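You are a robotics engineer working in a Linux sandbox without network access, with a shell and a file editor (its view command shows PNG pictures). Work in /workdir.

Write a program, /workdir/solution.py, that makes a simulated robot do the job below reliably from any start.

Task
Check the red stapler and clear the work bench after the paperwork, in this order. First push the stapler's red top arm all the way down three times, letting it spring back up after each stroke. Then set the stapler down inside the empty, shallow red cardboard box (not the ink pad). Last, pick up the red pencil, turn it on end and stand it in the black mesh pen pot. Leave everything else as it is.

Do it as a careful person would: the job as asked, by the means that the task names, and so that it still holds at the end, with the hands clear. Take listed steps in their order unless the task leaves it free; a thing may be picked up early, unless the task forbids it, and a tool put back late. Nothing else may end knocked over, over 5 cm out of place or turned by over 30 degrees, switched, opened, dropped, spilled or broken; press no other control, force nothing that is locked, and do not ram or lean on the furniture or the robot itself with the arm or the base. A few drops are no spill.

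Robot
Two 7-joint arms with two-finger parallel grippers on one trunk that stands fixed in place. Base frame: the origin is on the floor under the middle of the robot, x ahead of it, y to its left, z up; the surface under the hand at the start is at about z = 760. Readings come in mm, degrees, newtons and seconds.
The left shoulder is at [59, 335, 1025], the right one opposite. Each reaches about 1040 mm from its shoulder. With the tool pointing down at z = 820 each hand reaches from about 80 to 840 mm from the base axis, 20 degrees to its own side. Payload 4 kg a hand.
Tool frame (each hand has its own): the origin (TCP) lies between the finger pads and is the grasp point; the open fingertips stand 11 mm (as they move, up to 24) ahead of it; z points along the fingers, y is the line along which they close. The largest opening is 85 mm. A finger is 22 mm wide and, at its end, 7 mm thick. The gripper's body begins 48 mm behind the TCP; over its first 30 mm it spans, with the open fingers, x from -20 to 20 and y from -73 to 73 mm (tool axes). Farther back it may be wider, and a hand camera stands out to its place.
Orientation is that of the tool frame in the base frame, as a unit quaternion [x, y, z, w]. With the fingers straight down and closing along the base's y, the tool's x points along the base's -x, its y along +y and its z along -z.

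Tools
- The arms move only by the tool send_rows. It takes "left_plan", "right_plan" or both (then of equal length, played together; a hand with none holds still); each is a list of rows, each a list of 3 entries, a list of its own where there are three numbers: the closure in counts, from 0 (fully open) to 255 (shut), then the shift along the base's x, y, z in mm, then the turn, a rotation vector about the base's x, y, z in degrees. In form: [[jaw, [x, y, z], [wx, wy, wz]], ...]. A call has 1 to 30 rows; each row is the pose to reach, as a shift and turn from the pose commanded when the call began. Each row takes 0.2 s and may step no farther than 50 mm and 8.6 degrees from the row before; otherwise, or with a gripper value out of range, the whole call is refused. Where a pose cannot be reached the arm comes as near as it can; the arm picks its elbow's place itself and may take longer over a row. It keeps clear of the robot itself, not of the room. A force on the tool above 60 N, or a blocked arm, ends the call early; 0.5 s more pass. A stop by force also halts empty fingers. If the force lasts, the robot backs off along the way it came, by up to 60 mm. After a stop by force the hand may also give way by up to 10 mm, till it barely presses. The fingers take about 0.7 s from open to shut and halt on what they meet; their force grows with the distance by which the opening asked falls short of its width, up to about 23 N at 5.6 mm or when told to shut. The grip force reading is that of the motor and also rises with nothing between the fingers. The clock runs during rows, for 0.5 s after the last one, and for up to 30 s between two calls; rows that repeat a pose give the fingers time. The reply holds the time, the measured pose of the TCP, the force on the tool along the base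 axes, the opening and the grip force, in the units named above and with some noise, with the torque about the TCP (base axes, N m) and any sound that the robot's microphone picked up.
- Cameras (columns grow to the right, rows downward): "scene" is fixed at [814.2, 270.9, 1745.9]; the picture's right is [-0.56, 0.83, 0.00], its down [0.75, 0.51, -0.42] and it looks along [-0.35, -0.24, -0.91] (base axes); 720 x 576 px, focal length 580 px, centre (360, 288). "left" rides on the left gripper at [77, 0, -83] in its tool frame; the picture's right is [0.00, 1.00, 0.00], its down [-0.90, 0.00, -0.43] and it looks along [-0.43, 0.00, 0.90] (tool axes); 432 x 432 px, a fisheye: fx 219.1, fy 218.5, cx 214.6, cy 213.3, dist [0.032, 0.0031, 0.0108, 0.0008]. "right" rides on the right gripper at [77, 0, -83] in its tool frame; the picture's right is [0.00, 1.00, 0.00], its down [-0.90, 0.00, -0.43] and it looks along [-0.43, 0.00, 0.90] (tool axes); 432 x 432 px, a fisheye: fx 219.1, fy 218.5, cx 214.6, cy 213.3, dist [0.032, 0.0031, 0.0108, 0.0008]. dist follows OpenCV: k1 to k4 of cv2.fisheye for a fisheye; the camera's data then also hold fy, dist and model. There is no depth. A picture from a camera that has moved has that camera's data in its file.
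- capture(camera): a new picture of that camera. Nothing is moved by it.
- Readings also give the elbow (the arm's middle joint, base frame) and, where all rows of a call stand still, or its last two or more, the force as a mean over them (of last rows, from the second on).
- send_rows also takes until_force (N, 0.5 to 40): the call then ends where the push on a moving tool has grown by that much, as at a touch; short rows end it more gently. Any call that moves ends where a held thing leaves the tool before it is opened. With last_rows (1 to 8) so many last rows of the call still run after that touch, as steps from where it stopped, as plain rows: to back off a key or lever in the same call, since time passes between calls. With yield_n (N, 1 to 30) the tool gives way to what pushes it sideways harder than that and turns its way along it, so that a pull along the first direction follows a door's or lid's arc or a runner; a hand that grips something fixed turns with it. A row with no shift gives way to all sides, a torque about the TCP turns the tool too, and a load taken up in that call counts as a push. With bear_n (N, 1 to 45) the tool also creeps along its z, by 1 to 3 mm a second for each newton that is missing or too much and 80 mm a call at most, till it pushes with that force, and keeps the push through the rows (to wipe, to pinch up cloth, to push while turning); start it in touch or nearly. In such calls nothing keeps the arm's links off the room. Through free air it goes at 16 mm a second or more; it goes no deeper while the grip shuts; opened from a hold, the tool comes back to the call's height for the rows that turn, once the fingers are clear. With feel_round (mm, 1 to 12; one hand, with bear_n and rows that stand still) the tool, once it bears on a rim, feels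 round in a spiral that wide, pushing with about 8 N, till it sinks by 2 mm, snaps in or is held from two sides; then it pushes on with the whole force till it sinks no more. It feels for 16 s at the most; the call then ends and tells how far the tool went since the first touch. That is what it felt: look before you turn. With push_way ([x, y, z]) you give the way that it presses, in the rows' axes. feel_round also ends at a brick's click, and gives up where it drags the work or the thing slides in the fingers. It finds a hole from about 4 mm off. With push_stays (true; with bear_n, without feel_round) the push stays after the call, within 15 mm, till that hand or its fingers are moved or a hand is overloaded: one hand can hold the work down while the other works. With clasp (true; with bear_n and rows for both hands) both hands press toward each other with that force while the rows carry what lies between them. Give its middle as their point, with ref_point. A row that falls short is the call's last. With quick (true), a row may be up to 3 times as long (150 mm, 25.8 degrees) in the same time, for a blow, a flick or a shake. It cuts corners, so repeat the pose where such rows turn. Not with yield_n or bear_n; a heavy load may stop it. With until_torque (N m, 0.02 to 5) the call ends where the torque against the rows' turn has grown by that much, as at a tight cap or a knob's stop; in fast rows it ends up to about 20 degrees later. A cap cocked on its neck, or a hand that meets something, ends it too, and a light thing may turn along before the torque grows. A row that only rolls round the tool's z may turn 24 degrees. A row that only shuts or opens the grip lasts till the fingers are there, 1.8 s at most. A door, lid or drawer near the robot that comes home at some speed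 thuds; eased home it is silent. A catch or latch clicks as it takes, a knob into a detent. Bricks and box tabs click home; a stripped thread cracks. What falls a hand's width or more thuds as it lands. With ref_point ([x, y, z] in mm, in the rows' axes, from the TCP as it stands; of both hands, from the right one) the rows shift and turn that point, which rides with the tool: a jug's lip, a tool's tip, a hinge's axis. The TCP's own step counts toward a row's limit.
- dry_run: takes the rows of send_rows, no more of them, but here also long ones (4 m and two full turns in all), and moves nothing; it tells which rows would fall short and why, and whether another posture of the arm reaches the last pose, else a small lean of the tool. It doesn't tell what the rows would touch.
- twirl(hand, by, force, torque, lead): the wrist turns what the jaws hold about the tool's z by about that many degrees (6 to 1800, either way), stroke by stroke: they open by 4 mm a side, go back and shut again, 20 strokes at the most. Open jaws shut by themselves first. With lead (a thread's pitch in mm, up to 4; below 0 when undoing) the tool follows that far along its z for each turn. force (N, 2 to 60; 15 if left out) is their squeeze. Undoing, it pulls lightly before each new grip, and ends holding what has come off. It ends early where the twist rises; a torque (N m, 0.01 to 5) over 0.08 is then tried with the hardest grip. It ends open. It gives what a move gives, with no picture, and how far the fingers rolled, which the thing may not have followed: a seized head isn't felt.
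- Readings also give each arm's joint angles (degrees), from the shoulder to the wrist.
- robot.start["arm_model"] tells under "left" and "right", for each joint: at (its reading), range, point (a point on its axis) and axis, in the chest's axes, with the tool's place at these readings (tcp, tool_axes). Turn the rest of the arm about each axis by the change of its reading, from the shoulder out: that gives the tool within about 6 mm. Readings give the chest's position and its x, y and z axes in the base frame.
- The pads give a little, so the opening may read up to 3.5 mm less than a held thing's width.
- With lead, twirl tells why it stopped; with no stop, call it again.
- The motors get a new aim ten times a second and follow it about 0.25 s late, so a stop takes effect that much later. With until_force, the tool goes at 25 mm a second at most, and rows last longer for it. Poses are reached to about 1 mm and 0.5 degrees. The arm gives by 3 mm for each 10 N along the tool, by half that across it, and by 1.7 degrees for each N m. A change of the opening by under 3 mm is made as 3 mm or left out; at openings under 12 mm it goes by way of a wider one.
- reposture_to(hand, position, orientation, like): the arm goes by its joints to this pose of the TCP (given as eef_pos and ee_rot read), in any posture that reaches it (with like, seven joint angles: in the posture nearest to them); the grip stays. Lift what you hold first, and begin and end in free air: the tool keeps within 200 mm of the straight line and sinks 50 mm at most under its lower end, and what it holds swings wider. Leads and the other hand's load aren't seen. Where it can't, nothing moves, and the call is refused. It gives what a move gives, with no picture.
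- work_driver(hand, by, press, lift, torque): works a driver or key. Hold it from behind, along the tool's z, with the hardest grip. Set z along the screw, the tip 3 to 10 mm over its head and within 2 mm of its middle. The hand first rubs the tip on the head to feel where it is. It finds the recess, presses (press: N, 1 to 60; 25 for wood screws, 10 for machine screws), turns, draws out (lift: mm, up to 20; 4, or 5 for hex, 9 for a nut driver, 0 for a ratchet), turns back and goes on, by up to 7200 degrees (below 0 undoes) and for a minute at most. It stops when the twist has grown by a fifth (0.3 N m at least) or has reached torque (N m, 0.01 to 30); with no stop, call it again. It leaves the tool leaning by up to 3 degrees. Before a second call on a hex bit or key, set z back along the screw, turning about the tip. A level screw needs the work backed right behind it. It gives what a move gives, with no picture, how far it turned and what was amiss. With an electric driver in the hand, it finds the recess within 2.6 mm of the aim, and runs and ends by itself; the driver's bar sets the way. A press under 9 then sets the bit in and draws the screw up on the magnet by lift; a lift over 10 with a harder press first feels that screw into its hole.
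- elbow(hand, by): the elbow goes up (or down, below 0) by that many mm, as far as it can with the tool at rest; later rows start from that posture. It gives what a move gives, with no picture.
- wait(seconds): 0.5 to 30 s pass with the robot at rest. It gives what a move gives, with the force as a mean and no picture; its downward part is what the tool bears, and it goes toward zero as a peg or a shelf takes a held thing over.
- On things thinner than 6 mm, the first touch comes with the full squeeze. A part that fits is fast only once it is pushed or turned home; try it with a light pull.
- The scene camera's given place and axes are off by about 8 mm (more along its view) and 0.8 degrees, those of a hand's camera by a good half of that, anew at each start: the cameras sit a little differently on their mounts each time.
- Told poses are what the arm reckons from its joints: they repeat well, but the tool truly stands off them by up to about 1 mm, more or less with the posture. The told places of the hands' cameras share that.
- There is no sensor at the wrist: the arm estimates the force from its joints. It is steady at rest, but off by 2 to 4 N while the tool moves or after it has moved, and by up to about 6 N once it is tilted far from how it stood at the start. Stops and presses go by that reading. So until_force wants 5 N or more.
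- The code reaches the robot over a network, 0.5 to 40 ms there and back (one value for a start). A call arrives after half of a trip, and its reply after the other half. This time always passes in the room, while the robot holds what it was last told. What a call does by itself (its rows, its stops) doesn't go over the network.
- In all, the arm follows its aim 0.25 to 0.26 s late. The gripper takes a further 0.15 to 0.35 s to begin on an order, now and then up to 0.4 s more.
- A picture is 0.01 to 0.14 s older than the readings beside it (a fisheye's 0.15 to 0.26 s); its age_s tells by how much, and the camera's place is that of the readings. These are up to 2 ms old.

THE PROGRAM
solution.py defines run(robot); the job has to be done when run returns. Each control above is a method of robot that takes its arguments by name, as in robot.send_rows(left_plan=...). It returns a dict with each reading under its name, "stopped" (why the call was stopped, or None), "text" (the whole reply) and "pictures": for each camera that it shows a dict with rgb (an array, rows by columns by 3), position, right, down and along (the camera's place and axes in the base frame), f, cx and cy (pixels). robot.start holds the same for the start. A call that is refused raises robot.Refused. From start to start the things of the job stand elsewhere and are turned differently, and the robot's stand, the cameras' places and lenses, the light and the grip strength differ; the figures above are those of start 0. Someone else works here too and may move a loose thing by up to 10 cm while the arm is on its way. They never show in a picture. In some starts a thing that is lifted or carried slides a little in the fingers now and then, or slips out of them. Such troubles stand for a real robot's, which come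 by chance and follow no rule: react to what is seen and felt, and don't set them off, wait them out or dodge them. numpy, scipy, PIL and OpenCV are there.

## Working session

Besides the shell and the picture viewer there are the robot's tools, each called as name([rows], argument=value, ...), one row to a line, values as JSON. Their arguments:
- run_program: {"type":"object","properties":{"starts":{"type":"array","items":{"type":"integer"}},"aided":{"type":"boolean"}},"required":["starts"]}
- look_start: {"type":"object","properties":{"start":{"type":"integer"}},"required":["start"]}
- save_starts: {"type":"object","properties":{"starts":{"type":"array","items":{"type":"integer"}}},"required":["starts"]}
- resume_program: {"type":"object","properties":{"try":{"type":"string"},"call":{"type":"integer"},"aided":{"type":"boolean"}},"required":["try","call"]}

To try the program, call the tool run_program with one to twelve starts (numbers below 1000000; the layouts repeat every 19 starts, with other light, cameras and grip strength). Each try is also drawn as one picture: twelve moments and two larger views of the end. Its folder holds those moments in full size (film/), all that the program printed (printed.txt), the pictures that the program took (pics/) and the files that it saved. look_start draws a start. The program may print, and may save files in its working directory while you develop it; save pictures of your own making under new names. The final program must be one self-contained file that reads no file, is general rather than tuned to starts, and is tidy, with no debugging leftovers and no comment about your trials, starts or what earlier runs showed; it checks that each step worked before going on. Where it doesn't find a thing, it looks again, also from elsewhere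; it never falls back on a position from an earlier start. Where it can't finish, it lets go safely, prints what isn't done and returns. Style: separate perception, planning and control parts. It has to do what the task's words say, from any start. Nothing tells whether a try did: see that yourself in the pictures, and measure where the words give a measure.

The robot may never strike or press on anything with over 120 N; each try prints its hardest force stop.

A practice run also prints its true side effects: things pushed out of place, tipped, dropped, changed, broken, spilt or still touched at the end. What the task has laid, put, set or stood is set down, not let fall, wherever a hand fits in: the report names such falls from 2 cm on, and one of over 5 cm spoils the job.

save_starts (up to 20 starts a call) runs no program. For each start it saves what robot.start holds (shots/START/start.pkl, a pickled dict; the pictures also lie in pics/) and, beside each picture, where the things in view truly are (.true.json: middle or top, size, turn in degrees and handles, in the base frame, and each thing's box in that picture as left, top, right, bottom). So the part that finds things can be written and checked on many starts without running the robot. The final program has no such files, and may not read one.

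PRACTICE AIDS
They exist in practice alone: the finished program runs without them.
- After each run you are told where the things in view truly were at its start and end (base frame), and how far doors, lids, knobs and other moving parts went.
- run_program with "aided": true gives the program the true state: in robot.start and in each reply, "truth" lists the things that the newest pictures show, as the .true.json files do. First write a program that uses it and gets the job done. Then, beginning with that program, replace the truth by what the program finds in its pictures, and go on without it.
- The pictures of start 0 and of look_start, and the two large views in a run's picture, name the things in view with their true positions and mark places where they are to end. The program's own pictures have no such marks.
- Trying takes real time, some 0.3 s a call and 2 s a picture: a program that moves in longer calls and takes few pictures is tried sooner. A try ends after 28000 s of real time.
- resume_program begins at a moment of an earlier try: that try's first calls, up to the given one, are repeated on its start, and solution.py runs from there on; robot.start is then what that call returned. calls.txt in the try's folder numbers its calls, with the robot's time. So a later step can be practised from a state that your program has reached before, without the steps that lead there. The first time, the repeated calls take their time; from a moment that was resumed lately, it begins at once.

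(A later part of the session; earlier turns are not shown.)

run_program(starts=[0,1,5,8], aided=true)

```text
start 0: the program ran to its end; ended at 315 s after 177 calls; force stops 0; side effects: none; picture: runs/008_start0/film.png
truly, at the start (base frame, mm): stapler arm middle [536.0, -260.0, 801.0], turned to -0.0 degrees (shut 0.0, open 9.0); stapler middle [537.0, -259.0, 776.0], turned -152.0 degrees; red box top [606.0, 310.0, 764.0], turned -45.0 degrees; pencil middle [572.0, -4.0, 764.0], turned 126.0 degrees; pen pot top [820.0, 150.0, 764.0], turned -90.0 degrees; red card box middle [606.0, 310.0, 773.0], turned -45.0 degrees; pen middle [808.0, 146.0, 825.0], turned -100.0 degrees; new paperback middle [808.0, -208.0, 782.0], turned -97.0 degrees; pen middle [825.0, 142.0, 824.0], turned -104.0 degrees; paperback book middle [805.0, -210.0, 768.0], turned -84.0 degrees; pen pot middle [820.0, 150.0, 809.0], turned -90.0 degrees; recipe card middle [795.0, -40.0, 761.0], turned -86.0 degrees; right bench drawer middle [689.0, -215.0, 645.0], slid to 0.0 (shut 0.0, open 320.0); cassette middle [795.0, -380.0, 764.0], turned -100.0 degrees
truly, at the end (base frame, mm): stapler arm middle [607.0, 311.0, 805.0], turned to -0.0 degrees (shut 0.0, open 9.0); stapler middle [606.0, 310.0, 780.0], turned 45.0 degrees; pencil middle [833.0, 166.0, 837.0], turned -173.0 degrees; pen pot top [820.0, 150.0, 764.0], turned -90.0 degrees; red card box middle [606.0, 310.0, 773.0], turned -45.0 degrees
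truly, parts that move: stapler arm turns from 0 (shut) to 9 (open) degrees: -0 at the start, -0 to 9 on the way, -0 at the end; right bench drawer slides from 0 (shut) to 320 (open) mm: 0 at the start, 0 to 0 on the way, 0 at the end; left bench drawer slides from 0 (shut) to 320 (open) mm: 0 at the start, 0 to 0 on the way, 0 at the end; disc player play key slides from 0 (shut) to 2 (open) mm: -0 at the start, -0 to -0 on the way, -0 at the end; disc player skip key slides from 0 (shut) to 2 (open) mm: -0 at the start, -0 to -0 on the way, -0 at the end; disc player open catch slides from 0 (shut) to 6 (open) mm: -0 at the start, -0 to -0 on the way, -0 at the end
Trying to set the stapler in the box: the stapler is not where it was.
Trying to set the stapler in the box: the stapler is not where it was.
Trying to set the stapler in the box: the stapler is not where it was.
Trying to stand the pencil in the pot: the pencil is not seen in the pot.
The job is done.

start 1: the program ran to its end; ended at 319 s after 177 calls; force stops 0; side effects: red box was pushed out of place; picture: runs/008_start1/film.png
truly, at the start (base frame, mm): stapler arm middle [698.0, -232.0, 801.0], turned to -0.0 degrees (shut 0.0, open 9.0); stapler middle [698.0, -231.0, 776.0], turned -72.0 degrees; red box top [670.0, 298.0, 764.0], turned 16.0 degrees; pencil middle [613.0, -71.0, 764.0], turned -150.0 degrees; pen pot top [870.0, 150.0, 764.0], turned -90.0 degrees; red card box middle [670.0, 298.0, 773.0], turned 16.0 degrees; new paperback middle [858.0, -208.0, 782.0], turned -97.0 degrees; paperback book middle [855.0, -210.0, 768.0], turned -84.0 degrees
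truly, at the end (base frame, mm): stapler arm middle [677.0, 442.0, 805.0], turned to -0.0 degrees (shut 0.0, open 9.0); stapler middle [677.0, 443.0, 780.0], turned -88.0 degrees; pencil middle [873.0, 171.0, 838.0], turned 122.0 degrees; red card box middle [676.0, 444.0, 773.0], turned 1.0 degrees
truly, parts that move: stapler arm turns from 0 (shut) to 9 (open) degrees: -0 at the start, -0 to 9 on the way, -0 at the end; left bench drawer slides from 0 (shut) to 320 (open) mm: 0 at the start, 0 to 0 on the way, 0 at the end; right bench drawer slides from 0 (shut) to 320 (open) mm: 0 at the start, 0 to 0 on the way, 0 at the end; disc player play key slides from 0 (shut) to 2 (open) mm: -0 at the start, -0 to -0 on the way, -0 at the end; disc player skip key slides from 0 (shut) to 2 (open) mm: -0 at the start, -0 to -0 on the way, -0 at the end; disc player open catch slides from 0 (shut) to 6 (open) mm: -0 at the start, -0 to -0 on the way, -0 at the end; iron heat dial turns from 0 (shut) to 270 (open) degrees: 0 at the start, 0 to 0 on the way, 0 at the end
Trying to set the stapler in the box: stopped in row 7 (right hand): the held thing left the tool; the commanded pose is now the measured one.
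Trying to set the stapler in the box: the box is not under the hand.
Trying to set the stapler in the box: stopped in row 11 (right hand): the held thing left the tool; the commanded pose is now the measured one.
The job is done.

start 5: the program ran to its end; ended at 212 s after 123 calls; force stops 0; side effects: none; picture: runs/008_start5/film.png
truly, at the start (base frame, mm): stapler arm middle [707.0, 45.0, 801.0], turned to -0.0 degrees (shut 0.0, open 9.0); stapler middle [706.0, 45.0, 776.0], turned -1.0 degrees; red box top [626.0, 283.0, 764.0], turned 161.0 degrees; pencil middle [582.0, -67.0, 764.0], turned 116.0 degrees; pen pot top [870.0, 150.0, 764.0], turned -90.0 degrees; red card box middle [626.0, 283.0, 773.0], turned 161.0 degrees
truly, at the end (base frame, mm): stapler arm middle [627.0, 285.0, 805.0], turned to -0.0 degrees (shut 0.0, open 9.0); stapler middle [627.0, 284.0, 780.0], turned 71.0 degrees; pencil middle [880.0, 167.0, 838.0], turned 18.0 degrees; red card box middle [626.0, 283.0, 773.0], turned 161.0 degrees
truly, parts that move: stapler arm turns from 0 (shut) to 9 (open) degrees: -0 at the start, -0 to 9 on the way, -0 at the end; left bench drawer slides from 0 (shut) to 320 (open) mm: 0 at the start, 0 to 0 on the way, 0 at the end; right bench drawer slides from 0 (shut) to 320 (open) mm: 0 at the start, 0 to 0 on the way, 0 at the end; disc player play key slides from 0 (shut) to 2 (open) mm: -0 at the start, -0 to -0 on the way, -0 at the end; disc player skip key slides from 0 (shut) to 2 (open) mm: -0 at the start, -0 to -0 on the way, -0 at the end; disc player open catch slides from 0 (shut) to 6 (open) mm: -0 at the start, -0 to -0 on the way, -0 at the end
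The job is done.

start 8: the program ran to its end; ended at 213 s after 122 calls; force stops 0; side effects: none; picture: runs/008_start8/film.png
truly, at the start (base frame, mm): stapler arm middle [608.0, -129.0, 801.0], turned to -0.0 degrees (shut 0.0, open 9.0); stapler middle [607.0, -128.0, 776.0], turned -39.0 degrees; red box top [614.0, 234.0, 764.0], turned -15.0 degrees; pencil middle [711.0, -249.0, 764.0], turned 101.0 degrees; pen pot top [820.0, 150.0, 764.0], turned -90.0 degrees; red card box middle [614.0, 234.0, 773.0], turned -15.0 degrees; pen middle [808.0, 146.0, 825.0], turned -100.0 degrees; pen middle [825.0, 142.0, 824.0], turned -104.0 degrees; pen pot middle [820.0, 150.0, 809.0], turned -90.0 degrees; new paperback middle [808.0, -208.0, 782.0], turned -97.0 degrees; paperback book middle [805.0, -210.0, 768.0], turned -84.0 degrees; cassette middle [795.0, -380.0, 764.0], turned -100.0 degrees; right bench drawer middle [689.0, -215.0, 645.0], slid to 0.0 (shut 0.0, open 320.0)
truly, at the end (base frame, mm): stapler arm middle [615.0, 235.0, 805.0], turned to -0.0 degrees (shut 0.0, open 9.0); stapler middle [615.0, 234.0, 780.0], turned 75.0 degrees; pencil middle [849.0, 159.0, 850.0], turned 24.0 degrees; pen pot top [820.0, 150.0, 764.0], turned -90.0 degrees; red card box middle [614.0, 234.0, 773.0], turned -15.0 degrees
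truly, parts that move: stapler arm turns from 0 (shut) to 9 (open) degrees: -0 at the start, -0 to 9 on the way, -0 at the end; right bench drawer slides from 0 (shut) to 320 (open) mm: 0 at the start, 0 to 0 on the way, 0 at the end; left bench drawer slides from 0 (shut) to 320 (open) mm: 0 at the start, 0 to 0 on the way, 0 at the end; disc player play key slides from 0 (shut) to 2 (open) mm: -0 at the start, -0 to -0 on the way, -0 at the end; disc player skip key slides from 0 (shut) to 2 (open) mm: -0 at the start, -0 to -0 on the way, -0 at the end; disc player open catch slides from 0 (shut) to 6 (open) mm: -0 at the start, -0 to -0 on the way, -0 at the end; disc player lid turns from 0 (shut) to 100 (open) degrees: 0.1 at the start, 0.1 to 0.1 on the way, 0.1 at the end
The job is done.
```

```bash
cd /workdir && cut -c1-170 runs/008_start1/notes.txt | sed -n 60,260p | grep -v "keep pen\|plan reach\|\[park\]" | sed 's/q\[[^]]*\]//'
```

```text
#39 66.6 r 3 [ 683.3 -187.6  863.9] F[0.6 2.3 1.1] op 0.0    [touch_stapler]
#40 68.4 r 3g [ 683.4 -188.   842.4] F[0.5 0.7 2.2] op 0.0  stopped in row 3 (right hand): the force on the tool changed by as much as was asked; t
#41 pic 10 right press_stapler/confirm
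     unmoved True stapler 0.94 at [ 699.1 -230.6  760. ] yaw 106 ERR [ 0.7  0.7  0.  -0.8] was [ 697.2 -230.6  760. ]
#42 69.5 r 3 [ 684.  -186.2  838.6] F[-4.8  0.  16.9] op 0.0    [press_stapler]
#43 70.7 r 3 [ 683.4 -185.9  836.2] F[-6.2  0.8 19.1] op 0.0    [press_stapler]
#44 71.8 r 3 [ 683.7 -185.5  834.6] F[-7.4  0.5 21.2] op 0.0    [press_stapler]
#45 72.9 r 3 [ 683.8 -184.7  832.1] F[-7.6  1.  24.4] op 0.0    [press_stapler]
#46 74.0 r 3 [ 683.8 -184.2  830.3] F[-9.3  0.9 24.7] op 0.0    [press_stapler]
#47 75.1 r 3 [ 684.1 -183.8  828.2] F[-9.2  1.9 27.8] op 0.0    [press_stapler]
#48 76.2 r 3 [ 684.2 -183.5  826.8] F[-10.4   1.5  30.5] op 0.0   thud [press_stapler]
#49 77.4 r 3 [ 684.7 -183.4  826.7] F[-12.5   1.   35.9] op 0.0    [press_stapler]
#50 78.7 r 4 [ 683.2 -187.4  851.8] F[-0.3  1.   0.6] op 0.0    [press_stapler]
#51 79.8 r 3 [ 684.3 -188.2  863.7] F[ 0.4 -0.2  1. ] op 0.0    [touch_stapler]
#52 81.6 r 3g [ 683.7 -188.5  842.1] F[0.5 0.5 2.5] op 0.0  stopped in row 3 (right hand): the force on the tool changed by as much as was asked; t
#53 pic 11 right press_stapler/confirm
     unmoved True stapler 0.88 at [ 701.8 -230.7  760. ] yaw 106 ERR [ 0.6  1.1  0.  -0.1] was [ 697.2 -230.6  760. ]
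#54 82.8 r 3 [ 683.8 -187.1  838.2] F[-5.5  0.3 15. ] op 0.0    [press_stapler]
#55 83.9 r 3 [ 684.  -186.3  836.2] F[-6.4  0.6 19.1] op 0.0    [press_stapler]
#56 85.0 r 3 [ 683.8 -185.9  833.9] F[-10.2   0.9  20.5] op 0.0    [press_stapler]
#57 86.2 r 3 [ 683.9 -185.4  832.1] F[-9.4  0.7 23.7] op 0.0    [press_stapler]
#58 87.3 r 3 [ 683.9 -185.   829.9] F[-9.9  1.5 26.1] op 0.0    [press_stapler]
#59 88.4 r 3 [ 684.5 -184.5  828.2] F[-11.3   0.9  28.4] op 0.0    [press_stapler]
#60 89.5 r 3 [ 684.4 -184.   826.4] F[-11.3   2.4  31.4] op 0.0   thud [press_stapler]
#61 90.6 r 3 [ 684.8 -183.9  826.3] F[-13.6   1.7  37. ] op 0.0    [press_stapler]
#62 91.9 r 4 [ 684.2 -187.5  851.6] F[ 0.4 -0.7  0.8] op 0.0    [press_stapler]
#63 93.0 r 3 [ 683.5 -187.8  863.6] F[-0.7 -0.3  1.1] op 0.0    [touch_stapler]
#64 94.8 r 3g [ 683.5 -188.3  842. ] F[ 0.6 -0.1  1.2] op 0.0  stopped in row 3 (right hand): the force on the tool changed by as much as was asked
#68 pic 12 scene box_stapler/locate
     keep  stapler 0.96 at [ 703.1 -228.4  760. ] yaw 105 ERR [ 3.   1.1  0.  -0.7]
     keep  red card box 0.98 at [668.6 297.2 759.4] yaw 106 ERR [-0.3  1.6  0.  -0.3]
     keep  pen pot 0.86 at [869.2 149.8 760. ] yaw 0 ERR [ 0.2 -0.8  0.   0. ]
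     keep  pencil 0.91 at [617.7 -66.9 764. ] yaw -150 ERR [ 0.4 -1.2  0.  -0.5]
     plan move_stapler right 0.8
#69 108.6 r 14 [ 702.8 -228.8  899.6] F[0.1 0.2 1.6] op 84.9    [approach]
#70 pic 13 right box_stapler/move_stapler/pick_stapler/approach
     keep  stapler 0.82 at [ 704.  -230.7  760. ] yaw 106 ERR [ 0.6  0.9  0.  -0.4]
     plan move_stapler right 0.3
#71 110.1 r 2 [ 702.7 -228.8  899.6] F[0.1 0.3 1.6] op 62.1    [pick_stapler]
#72 111.4 r 4 [ 704.4 -230.2  853.3] F[-0.4  1.   2. ] op 62.1    [pick_stapler]
#73 114.7 r 5g [ 704.7 -230.   785.4] F[0.9 0.6 0.6] op 62.1    [pick_stapler]
#74 pic 14 right box_stapler/move_stapler/pick_stapler/confirm
     unmoved True stapler 0.67 at [ 706.  -230.7  760. ] yaw 107 ERR [-0.  -1.1  0.   0.6] was [ 704.  -230.7  760. ]
#75 116.2 r 2 [ 704.5 -230.1  785.4] F[ 0.7 -0.5  0.7] op 38.0    [pick_stapler]
#76 117.8 r 5 [ 705.8 -230.   826. ] F[ 1.5 -0.7  3.4] op 36.3    [pick_stapler]
#77 pic 15 right box_stapler/move_stapler/pick_stapler/view_held_stapler
     held stapler 0.98 at [ 706.3 -228.8  757. ] yaw 104 ERR [ 0.4  0.6 -3.  -0.1] tilt 1 moved [  1.   -0.4 -44.1] pitch 0.2
     plan carry_stapler right 0.2
#78 119.8 r 16 [651.1 -89.7 841.9] F[-0.5  1.3  2.4] op 0.0  stopped in row 7 (right hand): the held thing left the tool; the commanded pose is now
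PRINT Trying to set the stapler in the box: stopped in row 7 (right hand): the held thing left the tool; the commanded pose is now the measured one.
#82 pic 16 scene box_stapler/locate
     keep  stapler 0.96 at [ 668.4 -150.8  760. ] yaw 104 ERR [ 2.6  1.1  0.  -0.4]
     keep  red card box 0.98 at [668.6 297.2 759.5] yaw 106 ERR [-0.3  1.6  0.  -0.3]
     keep  pen pot 0.86 at [869.2 149.8 760. ] yaw 0 ERR [ 0.2 -0.8  0.   0. ]
     keep  pencil 0.91 at [616.8 -67.4 764. ] yaw -150 ERR [ 1.4 -1.2  0.  -0.5]
     plan move_stapler left 2.4
#83 132.5 l 20 [ 668.5 -150.8  902.1] F[-1.6  1.1  0.4] op 85.1    [approach]
#84 pic 17 left box_stapler/move_stapler/pick_stapler/approach
     keep  stapler 0.87 at [ 669.3 -153.8  760. ] yaw 104 ERR [-0.6  0.8  0.  -0.1]
     plan move_stapler left 1.6
#85 134.2 l 2 [ 668.5 -150.7  902.1] F[-1.7  1.   0.4] op 62.3    [pick_stapler]
#86 135.5 l 4 [ 669.5 -153.9  856. ] F[-0.7  0.4  2.3] op 62.3    [pick_stapler]
#87 138.8 l 5g [ 669.5 -153.8  787.8] F[-2.6  0.4  1.9] op 62.3    [pick_stapler]
#88 pic 18 left box_stapler/move_stapler/pick_stapler/confirm
     unmoved True stapler 0.86 at [ 669.5 -152.6  760. ] yaw 104 ERR [ 0.5  0.4  0.  -0.2] was [ 669.3 -153.8  760. ]
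#89 140.8 l 2 [ 669.4 -153.5  787.1] F[-2.5  1.6  2.7] op 39.6    [pick_stapler]
#90 142.3 l 5 [ 669.2 -153.3  825.2] F[-3.  -0.8 -2.2] op 39.6    [pick_stapler]
#91 pic 19 left box_stapler/move_stapler/pick_stapler/view_held_stapler
     held stapler 0.96 at [ 668.3 -153.2  794.2] yaw 104 ERR [-1.   0.9 -3.8 -0.2] moved [ 0.4  0.8 -3.5] pitch -0.2
     plan carry_stapler left 0.3
#92 145.1 l 11 [670.1 107.6 828.6] F[ 0.8 -0.1  2.1] op 35.6    [move_stapler]
#93 147.7 l 10 [668.1 295.4 829.8] F[-1.  -1.   2.5] op 35.6    [move_stapler]
#94 pic 20 left box_stapler/move_stapler/view_held_stapler
     held stapler 0.95 at [670.6 285.4 768. ] yaw 105 ERR [ 1.5  0.  -1.   0.2] tilt 2 moved [-10.4  -0.6 -30.8] pitch 5.8
     REJECT  red card box 0.00 at [658.  319.7 759.5] yaw 115 ERR [-124.    20.2    0.    24.2]
     REJECT  red card box 0.00 at [840.6 501.2 760. ] yaw 0 ERR [  54.4 -165.6    0.    89. ]
PRINT Trying to set the stapler in the box: the box is not under the hand.
#95 150.5 l 11 [670.8  61.9 829.1] F[-1.5  2.3  3.4] op 35.6    [clear_hands]
#96 153.2 l 11 [ 670.  -153.9  828. ] F[-3.1  2.   7.7] op 35.6    [clear_hands]
#97 154.3 l 4g [ 669.7 -153.9  824.5] F[-2.5  2.   4.3] op 35.6  stopped in row 1 (left hand): the force on the tool changed by as much as w
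#98 155.7 l 2 [ 668.1 -154.1  823.6] F[-0.9  0.8  0.1] op 58.0    [let_go]
#102 pic 21 scene box_stapler/locate
     keep  stapler 0.93 at [ 671.6 -166.6  760. ] yaw 104 ERR [ 1.7  1.1 -4.  -0. ] tilt 4
     keep  red card box 0.97 at [674.7 444.2 759.3] yaw 91 ERR [0.3 1.3 0.  0.1]
     keep  pen pot 0.87 at [869.2 149.8 760. ] yaw 0 ERR [ 0.2 -0.8  0.   0. ]
     keep  pencil 0.68 at [ 648.6 -226.9  764. ] yaw -155 ERR [ 1.5 -2.1  0.  -0.7] tilt 65
     plan move_stapler right 0.6
#103 169.6 r 14 [ 671.8 -166.5  900.1] F[1.9 1.4 0. ] op 85.1    [approach]
#104 pic 22 right box_stapler/move_stapler/pick_stapler/approach
     keep  stapler 0.95 at [ 672.1 -168.9  760.7] yaw 104 ERR [-0.7  1.1 -3.3  0. ] tilt 4
     plan move_stapler right 0.3
#105 171.1 r 2 [ 671.8 -166.5  900.2] F[1.9 1.5 0.1] op 62.3    [pick_stapler]
#106 172.4 r 4 [ 672.  -166.3  853.3] F[-0.2  0.3  1.3] op 62.3    [pick_stapler]
#107 175.7 r 5g [ 672.  -166.9  785.6] F[0.5 1.  1.6] op 62.3    [pick_stapler]
#108 pic 23 right box_stapler/move_stapler/pick_stapler/confirm
     unmoved True stapler 0.84 at [ 672.9 -170.   760.8] yaw 104 ERR [-1.9  0.6 -3.2 -0.2] tilt 4 was [ 672.1 -168.9  760.7]
#109 177.9 r 2 [ 672.  -166.7  785.8] F[0.8 1.3 1.6] op 38.0    [pick_stapler]
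#110 180.0 r 5 [ 672.  -166.8  825.3] F[0.8 0.3 3.5] op 36.1    [pick_stapler]
#111 pic 24 right box_stapler/move_stapler/pick_stapler/view_held_stapler
     held stapler 0.98 at [ 673.6 -172.9  761.2] yaw 102 ERR [-0.8  0.6 -2.8  0.3] tilt 3 moved [ -1.3  -0.4 -39.4] pitch -2.8
     plan carry_stapler right 0.2
#112 182.5 r 11 [589.1  28.3 861. ] F[0.6 1.  1.9] op 22.3  stopped in row 11 (right hand): the held thing left the tool; the commanded pose is now
PRINT Trying to set the stapler in the box: stopped in row 11 (right hand): the held thing left the tool; the commanded pose is now the measured one.
#113 184.6 r 8 [ 671.9 -167.2  825.4] F[0.  0.7 1.4] op 0.0    [clear_hands]
#114 187.3 r 4g [ 672.3 -167.2  783.7] F[ 0.6 -0.4  2.5] op 0.0  stopped in row 4 (right hand): the force on the tool changed by as much as was ask
#115 188.8 r 2 [ 672.4 -167.1  783.9] F[0.4 0.  2.5] op 22.1    [let_go]
#119 pic 25 scene box_stapler/locate
     keep  stapler 0.98 at [592.1  19.5 760. ] yaw 91 ERR [1.5 0.8 0.  0.4]
     keep  red card box 0.98 at [674.7 444.3 759.3] yaw 91 ERR [0.3 1.3 0.  0.2]
     keep  pen pot 0.87 at [869.2 149.8 760. ] yaw 0 ERR [ 0.2 -0.8  0.   0. ]
     keep  pencil 0.93 at [ 641.1 -202.4  764. ] yaw -156 ERR [ 0.9 -2.5  0.  -0.2]
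     plan move_stapler left 0.7
#120 201.3 l 15 [591.7  19.1 900. ] F[-0.1 -0.8 -0.4] op 85.1    [approach]
#121 pic 26 left box_stapler/move_stapler/pick_stapler/approach
     keep  stapler 0.89 at [592.5  16.9 760. ] yaw 92 ERR [-1.1  0.5  0.   0.6]
     plan move_stapler left 0.3
#122 202.8 l 2 [591.7  19.2 900. ] F[-0.3 -0.6 -0.1] op 62.1    [pick_stapler]
#123 204.2 l 4 [592.6  16.8 853.1] F[-0.2 -0.6  0.6] op 62.1    [pick_stapler]
#124 207.4 l 5g [592.8  17.2 784.9] F[-1.   0.   2.2] op 62.1    [pick_stapler]
#125 pic 27 left box_stapler/move_stapler/pick_stapler/confirm
     unmoved True stapler 0.65 at [590.3  19.2 760. ] yaw 93 ERR [1.2 2.7 0.  1.9] was [592.5  16.9 760. ]
#126 209.4 l 2 [592.9  17.5 784.8] F[-1.8  0.8  2.1] op 38.0    [pick_stapler]
#127 211.0 l 5 [592.7  16.9 823.2] F[-1.  -1.9 -4.3] op 38.0    [pick_stapler]
#128 pic 28 left box_stapler/move_stapler/pick_stapler/view_held_stapler
     held stapler 0.94 at [592.1  20.  797.4] yaw 91 ERR [ 2.   0.9 -0.6  0.4] moved [ 3.1  0.6 -0.8] pitch 2.3
     plan carry_stapler left 0.2
#129 215.6 l 20 [675.2 442.2 823.7] F[-1.8  0.4 -1. ] op 38.0    [move_stapler]
#130 pic 29 left box_stapler/move_stapler/view_held_stapler
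     held stapler 0.80 at [674.6 444.4 799.8] yaw 91 ERR [1.4 0.4 0.8 0.3] tilt 2 moved [0.1 0.  2. ] pitch 0.1
     keep  red card box 0.99 at [675.5 444.3 757. ] yaw 91 ERR [0.3 0.5 0.  0.4]
     plan carry_stapler left 0.0
#131 216.8 l 3 [676.2 442.7 821.8] F[-1.3 -0.1 -2.6] op 38.0    [move_stapler]
#132 219.0 l 4g [676.8 442.4 790.8] F[-1.2  0.6 -1.6] op 38.0  stopped in row 4 (left hand): the force on the tool changed by as much as was
#133 pic 30 left box_stapler/move_stapler/view_held_stapler
     held stapler 0.75 at [676.4 443.4 765.5] yaw 91 ERR [ 0.4  0.6 -0.5  0.1] tilt 2 moved [-1.2 -0.5 -1.4] pitch -1.4
     keep  red card box 0.99 at [675.5 444.4 757.4] yaw 91 ERR [0.4 0.5 0.  0.4]
#134 220.6 l 2 [676.8 442.5 790.8] F[-0.5  1.4 -0.8] op 60.5    [let_go]
#135 223.1 l 10 [676.5 442.  906. ] F[-1.1 -0.5  0.2] op 60.5    [move_stapler]
#136 pic 31 left box_stapler
     keep  stapler 0.70 at [676.8 439.4 765.6] yaw 92 ERR [-3.6  0.4  1.6  0.2]
     keep  red card box 0.92 at [676.  444.6 756.1] yaw 91 ERR [0.6 0.  0.  0.4]
#140 pic 32 scene pot_pencil/locate
     keep  stapler 0.80 at [664.5 446.6 788.3] yaw -91 ERR [  4.   12.4  24.3 176.9]
     keep  red card box 0.98 at [674.7 444.3 759.3] yaw 91 ERR [0.3 1.3 0.  0.1]
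     keep  pen pot 0.87 at [869.2 149.8 760. ] yaw 0
     keep  pencil 0.93 at [ 641.1 -202.4  764. ] yaw -156 ERR [ 0.9 -2.5  0.  -0. ]
     plan view_pot left 0.5
#141 233.2 l 16 [865.7 154.1 992.7] F[-1.9  0.   1.4] op 85.1    [look_into_pot]
#142 pic 33 left pot_pencil/look_into_pot
     keep  pen pot 0.85 at [871.  148.9 760. ] yaw 0 ERR [1.1 1.  0.  0. ]
     pens 265
#144 pic 34 scene pot_pencil/locate
     keep  stapler 0.80 at [664.7 437.2 786.9] yaw 92 ERR [-5.4 12.5 22.9  0.3]
     keep  red card box 0.98 at [674.7 444.3 759.3] yaw 91 ERR [0.3 1.3 0.  0.1]
     keep  pen pot 0.86 at [869.2 149.8 760. ] yaw 0 ERR [ 0.2 -0.8  0.   0. ]
     keep  pencil 0.94 at [ 641.  -202.3  764. ] yaw -156 ERR [ 0.9 -2.7  0.  -0.1]
     plan move_pencil right 5.0
#145 242.2 r 18 [ 540.  -285.3  995.5] F[0.2 0.8 1.2] op 85.1    [approach]
#146 246.1 r 17 [ 640.6 -202.6  894.3] F[1.2 0.3 1.2] op 85.1    [approach]
#147 pic 35 right pot_pencil/pick_pencil/approach
     keep  pencil 0.86 at [ 643.  -203.7  764. ] yaw -155 ERR [-0.3 -0.6  0.   0.5]
     plan move_pencil right 3.5
#148 248.2 r 2 [ 640.7 -202.6  894.6] F[1.2 0.3 1.2] op 31.5    [pick_pencil]
#149 249.7 r 4 [ 590.6 -227.6  855.3] F[-0.7  0.8  1.7] op 31.5    [pick_pencil]
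#150 253.4 r 6g [ 590.6 -227.9  785.2] F[-0.1  0.4  1.8] op 31.5  stopped in row 6 (right hand): the force on the tool changed by as 
#151 254.1 r 1 [ 590.2 -227.5  786.1] F[-0.6  0.9  0.8] op 31.5    [pick_pencil]
#152 pic 36 right pot_pencil/pick_pencil/confirm
     unmoved True pencil 0.90 at [ 644.7 -202.6  764. ] yaw -156 ERR [-2.3 -0.9  0.   0.2] was [ 643.  -203.7  764. ]
#153 255.7 r 2 [ 590.3 -227.8  786.2] F[-0.6  1.   0.7] op 7.6    [pick_pencil]
#154 256.8 r 3 [ 590.4 -227.7  832.1] F[-1.2  0.9  1.7] op 7.6    [pick_pencil]
     plan carry_pencil right 2.5
#155 260.6 r 16 [ 591.2 -227.8  851.9] F[0.5 1.7 0.8] op 6.9    [pot_pencil]
#156 264.3 r 16 [ 590.1 -227.1  882.3] F[0.4 1.  1.5] op 6.9    [pot_pencil]
#157 267.8 r 15 [736.3  54.8 942. ] F[-3.4  1.2  1.7] op 6.9    [pot_pencil]
#158 271.3 r 15 [ 880.9  150.  1063.3] F[-2.9  1.3  0.6] op 6.9    [pot_pencil]
     plan watch_pot left 3.3
#159 275.1 l 16 [ 566.7  334.2 1031.2] F[-2.9  0.1 -1.7] op 85.1    [pot_pencil]
#160 278.8 l 16 [ 712.8  277.7 1007.2] F[-1.1 -0.8  1.8] op 85.1    [pot_pencil]
#161 pic 37 left pot_pencil/aim_pencil
```

View /workdir/runs/008_start1/film.png

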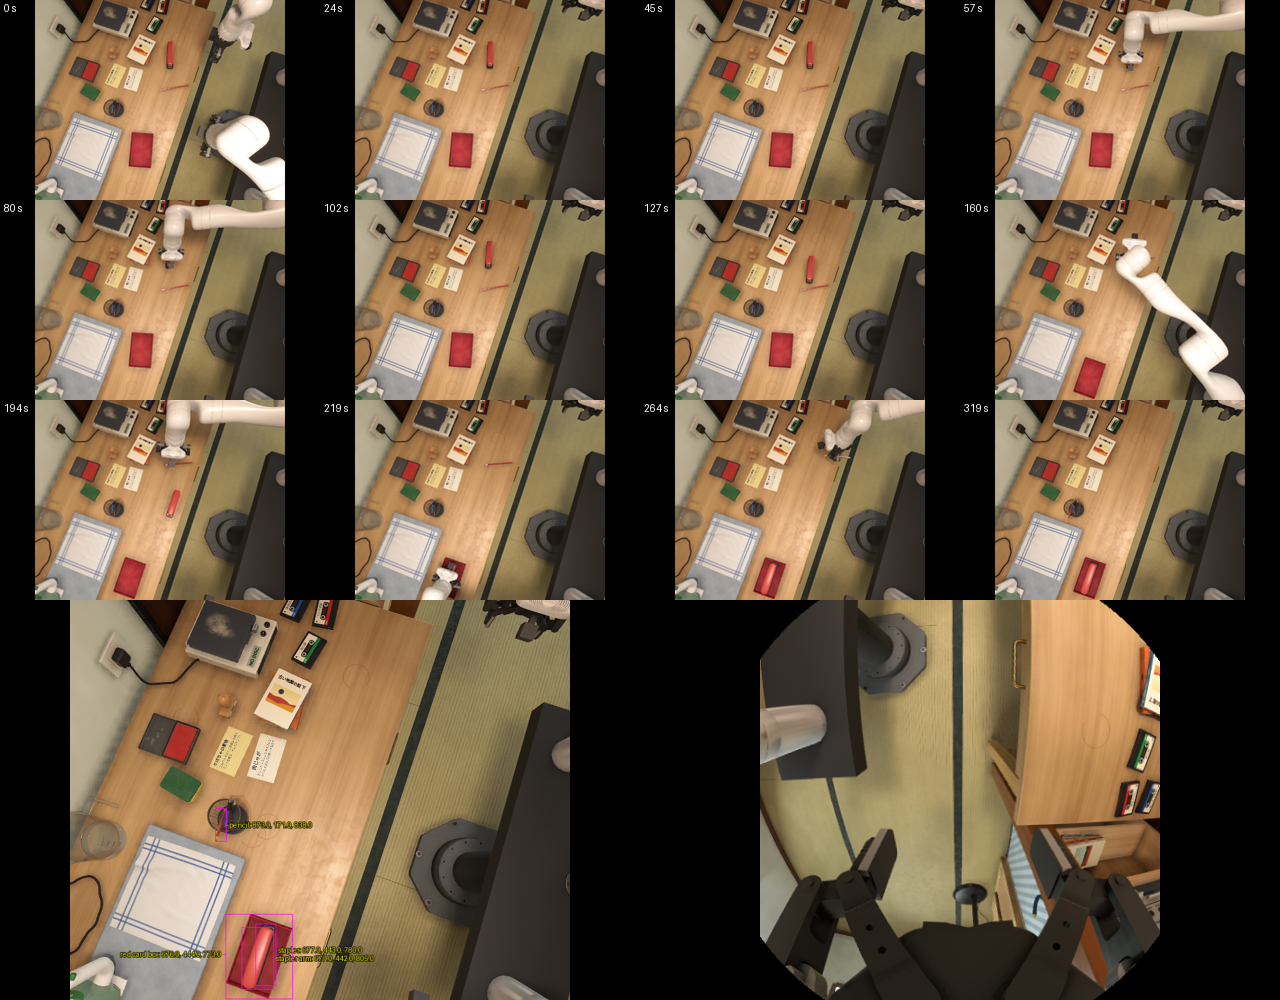

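```bash
cd /workdir && ls && ls parts dev runs && wc -l parts/* && cat parts/e_job.py
```

```text
dev
notes.txt
parts
pics
runs
shots
solution.py
start0
dev:
P.py
build.sh
cal.pkl
cal7.pkl
col.py
e1.py
e2.py
e3.py
e4.py
fitshape.py
kin.py
lib.py
logs.py
m.png
m0.png
m12.png
m18.png
m6.png
mont.py
parts_old
sub.py
t10.py
t11.py
t12.py
t2.py
t3.py
t4.py
t5.py
t6.py
t7.py
t8.py
t9.py
tab.py
tbare.py
tbare2.py
tcal.py
tfind.py
tfind2.py
tplan.py
why.py
wrap.py
z_pencil.png
z_pot.png
z_stapler.png
zoom.py

parts:
a_geo.py
b1_view.py
b2_things.py
c_plan.py
d_ctrl.py
e_job.py

runs:
002_start0
003_start0
004_start0
005_start1
005_start10
005_start13
005_start2
005_start3
005_start4
005_start7
005_start9
007_start0
007_start12
007_start5
007_start8
008_start0
008_start1
008_start5
008_start8
  170 parts/a_geo.py
  177 parts/b1_view.py
  339 parts/b2_things.py
  339 parts/c_plan.py
  124 parts/d_ctrl.py
  298 parts/e_job.py
 1447 total


# ======================================================================================
# The job
# ======================================================================================

class Job:
    """Each step starts with the hands parked and raises a Setback where a check fails."""

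    TRIES = 7
    STROKES = 3
    LEAST_STROKE = 11.0

    def __init__(self, robot):
        self.arms = Arms(robot)
        self.eyes = Eyes(robot, self.arms)
        self.planner = Planner(robot.start, self.arms, self.eyes.things)
        self.strokes = 0
        self.pencil_taken = False

    def run(self):
        steps = [("calibrate the cameras", self.calibrate_cameras),
                 ("press the stapler three times", self.press_stapler),
                 ("set the stapler in the box", self.box_stapler),
                 ("stand the pencil in the pot", self.pot_pencil)]
        while steps and self.attempt(*steps[0]):
            steps.pop(0)
        undone = [name for name, _ in steps]
        if not self.attempt("clear the hands", self.clear_hands):
            undone.append("clear the hands")
        print("Not done: " + "; ".join(undone) + "." if undone else "The job is done.")

    def attempt(self, name, step):
        for _ in range(self.TRIES):
            try:
                self.clear_hands()
                step()
                return True
            except Setback as setback:
                print(f"Trying to {name}: {setback}.")
        return False

    # ---- Moving out of the way

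    def clear_hands(self):
        """Put back what is held and park both hands."""
        for hand in sorted(HANDS, key=lambda hand: (self.arms.holds(hand), -self.arms.height(hand))):
            if self.arms.holds(hand):
                self.arms.retrace(hand)
                self.arms.feel_down(hand, BENCH_Z + 15)
                self.let_go(hand)
            self.park(hand)

    def let_go(self, hand):
        self.arms.set_jaws(hand, self.arms.opening(hand) + 22)

    def park(self, hand):
        goal = park_pose(hand)
        if self.arms.height(hand) < TRAVEL_Z - 15:
            self.arms.shift(hand, (TRAVEL_Z - self.arms.height(hand)) * UP)
        if self.arms.jaws[hand] < Arms.WIDEST:
            self.arms.set_jaws(hand, Arms.WIDEST)
        if max(pose_gap(self.arms.pose(hand), goal)) > 5:
            plan = self.planner.reach(hand, goal)
            self.arms.drive(hand, plan.move if plan else [raised(self.arms.pose(hand), goal[2] - self.arms.height(hand))])
        if np.abs(self.arms.joints(hand) - PARK_JOINTS).max() > np.radians(25):
            self.arms.swing(hand, goal, PARK_JOINTS)

    # ---- Looking

    def look_around(self, hand):
        views = []
        for lookout in lookouts(hand):
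            plan = self.planner.reach(hand, lookout)
            if plan:
                self.arms.drive(hand, plan.move)
                views.append(self.eyes.view(hand))
        self.park(hand)
        return views

    def calibrate_cameras(self):
        known = []
        for hand in HANDS:
            views = self.look_around(hand)
            require(len(views) > 1, f"the {hand} hand cannot get to its lookouts")
            require(self.eyes.calibrate(hand, views), f"the {hand} camera sees too few marks on the bench")
            known += views
        self.eyes.calibrate("scene", [self.eyes.view("scene")], known)

    def locate(self, *needed):
        """Find the things anew; for those that are needed the hands look round too. Gives the overview."""
        overview = self.eyes.view("scene")
        missing = [kind for kind in self.eyes.scan([overview], THINGS) if kind in needed]
        for hand in HANDS:
            if missing:
                missing = self.eyes.scan(self.look_around(hand), missing)
        require(not missing, "cannot find the " + " and the ".join(kind.NAME for kind in missing))
        return overview

    def approach(self, kind, plan_for, hands=HANDS):
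        """Bring a hand over a thing, till a plan made from a close look starts where the hand is."""
        trouble = f"the {kind.NAME} is out of reach"
        plan = require(plan_for(hands), trouble)
        for _ in range(4):
            self.arms.drive(plan.hand, plan.look)
            require(self.eyes.find_near(kind, self.eyes.view(plan.hand)), f"the {kind.NAME} is not under the hand")
            plan = require(plan_for([plan.hand]), trouble)
            if max(pose_gap(self.arms.pose(plan.hand), plan.look[-1])) < 14:
                return plan
        raise Setback(f"the {kind.NAME} does not stay in one place")

    def confirm(self, kind, hand, distance):
        require(self.eyes.unmoved(kind, self.eyes.view(hand), distance), f"the {kind.NAME} is not where it was")

    # ---- Pressing the stapler

    def press_stapler(self):
        self.locate(Stapler, Pot)
        plan = self.approach(Stapler, self.planner.press)
        self.arms.set_jaws(plan.hand, 0)
        self.touch_stapler(plan)
        while self.strokes < self.STROKES:
            self.confirm(Stapler, plan.hand, 7)
            travel = self.arms.push_home(plan.hand, self.LEAST_STROKE)
            require(travel > self.LEAST_STROKE, "the stapler's arm did not go all the way down")
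            self.strokes += 1
            self.touch_stapler(plan)

    def touch_stapler(self, plan):
        """Feel that the arm stands at its full height."""
        top = plan.touch[-1][2]
        self.arms.drive(plan.hand, plan.ready)
        touched = self.arms.feel_down(plan.hand, top - 14, force=5.0)
        require(touched and abs(self.arms.height(plan.hand) - top) < 6, "the stapler's arm is not under the fingers")

    # ---- Boxing the stapler

    def box_stapler(self):
        overview = self.locate(Stapler, Box, Pot)
        spots = bare_spots(overview, relay_spots(self.eyes.things.get(Pencil)), 180, 100)
        relay = self.planner.relay(spots, self.box_floor())
        if relay:
            hand, spot = relay
            self.move_stapler([hand], spot, lambda view: spot)
            self.clear_hands()
            self.locate(Stapler, Box)
        hand, stapler = self.move_stapler(HANDS, self.box_floor(), self.box_floor)

        view = self.eyes.view(hand)
        stapler = require(self.eyes.keep(Stapler, Stapler.fit(view, stapler)), "the stapler is not where it was set")
        view.hide(stapler.place(Stapler.BODY))
        self.box_floor(view)
        require(Box.contains(self.eyes.things[Box], stapler), "the stapler is not wholly in the box")

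    def box_floor(self, view=None):
        """Where the stapler is to stand, by the view if one is given."""
        if view:
            require(self.eyes.follow(Box, view) or self.eyes.find_near(Box, view, least=0.35),
                    "the box is not under the hand")
        return Frame.level([*self.eyes.things[Box].position[:2], BENCH_Z + Box.FLOOR], self.eyes.things[Box].yaw)

    def move_stapler(self, hands, goal, goal_in):
        """Set the stapler on a goal, which goal_in finds again in a view. Gives the hand, which
        ends over the stapler, and where the stapler was left."""
        hand, held = self.pick_stapler(hands, goal)
        plan = require(self.planner.carry_stapler(hand, held, goal), "there is no way for the stapler")
        for _ in range(4):
            self.arms.drive(hand, plan.carry, step=25, turn=6)
            view, held = self.view_held_stapler(hand, held)
            goal = goal_in(view)
            plan = require(self.planner.carry_stapler(hand, held, goal), "there is no way for the stapler")
            if max(pose_gap(self.arms.pose(hand), plan.carry[-1])) > 10:
                continue
            self.arms.drive(hand, plan.carry)
            floor = plan.place[-1][2]
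            touched = self.arms.feel_down(hand, floor - 18)
            view, held = self.view_held_stapler(hand, held)
            stapler = self.arms.frame(hand).carrying(held)
            if touched and abs(self.arms.height(hand) - floor) < 9 and stapler.near(goal_in(view), 6, 5):
                self.let_go(hand)
                self.arms.shift(hand, 115 * UP, rest=2)
                return hand, stapler
            self.arms.shift(hand, (plan.carry[-1][2] - self.arms.height(hand)) * UP)
        raise Setback("the stapler does not come to stand on its goal")

    def pick_stapler(self, hands, goal):
        """Gives the hand and the stapler's frame in it."""
        plan = self.approach(Stapler, lambda hands: self.planner.move_stapler(hands, goal), hands)
        hand, grip = plan.hand, plan.grip[-1]
        self.arms.set_jaws(hand, STAPLER_JAWS)
        self.arms.drive(hand, plan.ready)
        require(not self.arms.feel_down(hand, grip[2], force=8.0), "the fingers met something beside the stapler")
        self.confirm(Stapler, hand, 7)
        self.arms.set_jaws(hand, 0)
        require(32 < self.arms.opening(hand) < 42, "the fingers do not have the stapler's width between them")
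        self.arms.shift(hand, STAPLER_LIFT * UP, rest=2)
        return hand, self.view_held_stapler(hand, Frame.of_pose(grip).holding(self.eyes.things[Stapler]))[1]

    def view_held_stapler(self, hand, held):
        """A view with the stapler masked out, and the stapler's frame in the hand."""
        require(self.arms.opening(hand) > 32, "the stapler slipped out")
        view, tool = self.eyes.view(hand), self.arms.frame(hand)
        stapler = Stapler.fit_held(view, tool.carrying(held))
        require(stapler.score > Stapler.SURE, "the stapler does not sit right in the fingers")
        view.hide(stapler.place(Stapler.BODY))
        return view, tool.holding(stapler)

    # ---- Potting the pencil

    def pot_pencil(self):
        self.locate(Pot)
        view, pot = self.look_into_pot()
        if self.pencil_taken and Pencil.standing_in(view, pot) > Pencil.SURE:
            return
        gap = Pot.pens_bearing(view, pot) + 90
        self.locate(Pencil)
        hand, held = self.pick_pencil(gap)
        plan = require(self.planner.carry_pencil(hand, held, gap), "there is no way for the pencil")
        self.arms.drive(hand, plan.carry, step=25, turn=6)
        watch = self.planner.watch_pot(other_hand(hand))
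        if watch:
            self.arms.drive(watch.hand, watch.look)
        camera = watch.hand if watch else hand
        for turn in (0, 0, 35, -35, 180):
            held = self.aim_pencil(hand, held, gap + turn, camera)
            if self.lower_pencil(hand, held, camera):
                break
        else:
            raise Setback("the pencil does not get down to the pot's floor")

        self.let_go(hand)
        self.arms.shift(hand, -90 * self.arms.frame(hand).axes[:, 2], rest=2)
        self.clear_hands()
        require(Pencil.standing_in(*self.look_into_pot()) > Pencil.SURE, "the pencil is not seen in the pot")

    def look_into_pot(self):
        """A view from straight above, and the pot in it."""
        plan = require(self.planner.view_pot(), "the pen pot is out of reach")
        self.arms.drive(plan.hand, plan.look)
        view = self.eyes.view(plan.hand)
        self.park(plan.hand)
        return view, self.find_pot(view)

    def find_pot(self, view):
        return require(self.eyes.follow(Pot, view) or self.eyes.find_near(Pot, view, least=0.6),
                       "the pen pot is not in view")

    def pick_pencil(self, gap):
        """Gives the hand and the pencil's frame in it."""
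        plan = self.approach(Pencil, lambda hands: self.planner.move_pencil(hands, gap))
        hand, grip = plan.hand, plan.grip[-1]
        self.arms.set_jaws(hand, PENCIL_JAWS)
        self.arms.drive(hand, plan.ready)
        touched = self.arms.feel_down(hand, grip[2] - 12, force=5.0)
        require(touched and abs(self.arms.height(hand) - grip[2]) < 5, "the fingers do not get down beside the pencil")
        self.arms.shift(hand, 1.5 * UP)
        self.confirm(Pencil, hand, 10)
        self.arms.set_jaws(hand, 0)
        require(3 < self.arms.opening(hand) < 11, "the fingers do not have the pencil's width between them")
        self.pencil_taken = True
        self.arms.shift(hand, PENCIL_LIFT * UP)
        require(self.arms.holds(hand), "the pencil slipped out")
        return hand, Frame.of_pose(grip).holding(self.eyes.things[Pencil]).moved((0, 0, 0, 90, 0, 0))

    def aim_pencil(self, hand, held, gap, camera):
        """Bring its foot over the gap in the pot. Gives its frame in the hand."""
        require(self.arms.holds(hand), "the pencil slipped out")
        view, tool = self.eyes.view(camera), self.arms.frame(hand)
        self.find_pot(view)
        if camera != hand:
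            seen = Pencil.fit(view, tool.carrying(held), reach=20.0)
            held = tool.holding(seen) if seen.score > Pencil.SURE else held
        plan = require(self.planner.insert_pencil(hand, held, gap), "the pen pot is out of reach")
        self.arms.drive(hand, plan.carry, step=20, turn=5)
        return held

    def lower_pencil(self, hand, held, camera):
        """Gives whether its foot came to stand on the pot's floor; if not, it is raised again."""
        def foot():
            return self.arms.frame(hand).place(pencil_foot(held)[0]) - Pot.FLOOR * UP

        top = self.arms.height(hand)
        floor = top - (foot()[2] - BENCH_Z)
        for height in (60, -25):
            touched = self.arms.feel_down(hand, floor + height, force=5.0)
            require(self.arms.holds(hand), "the pencil slipped out")
            pot = self.find_pot(self.eyes.view(camera))
            inside = np.hypot(*(foot() - pot.position)[:2]) < Pot.RADIUS - 4
            if inside and touched and self.arms.height(hand) < floor + 18:
                return True
            if touched or not inside:
                break
        self.arms.shift(hand, (top - self.arms.height(hand)) * UP, rest=2)
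        return False


def run(robot):
    Job(robot).run()
```

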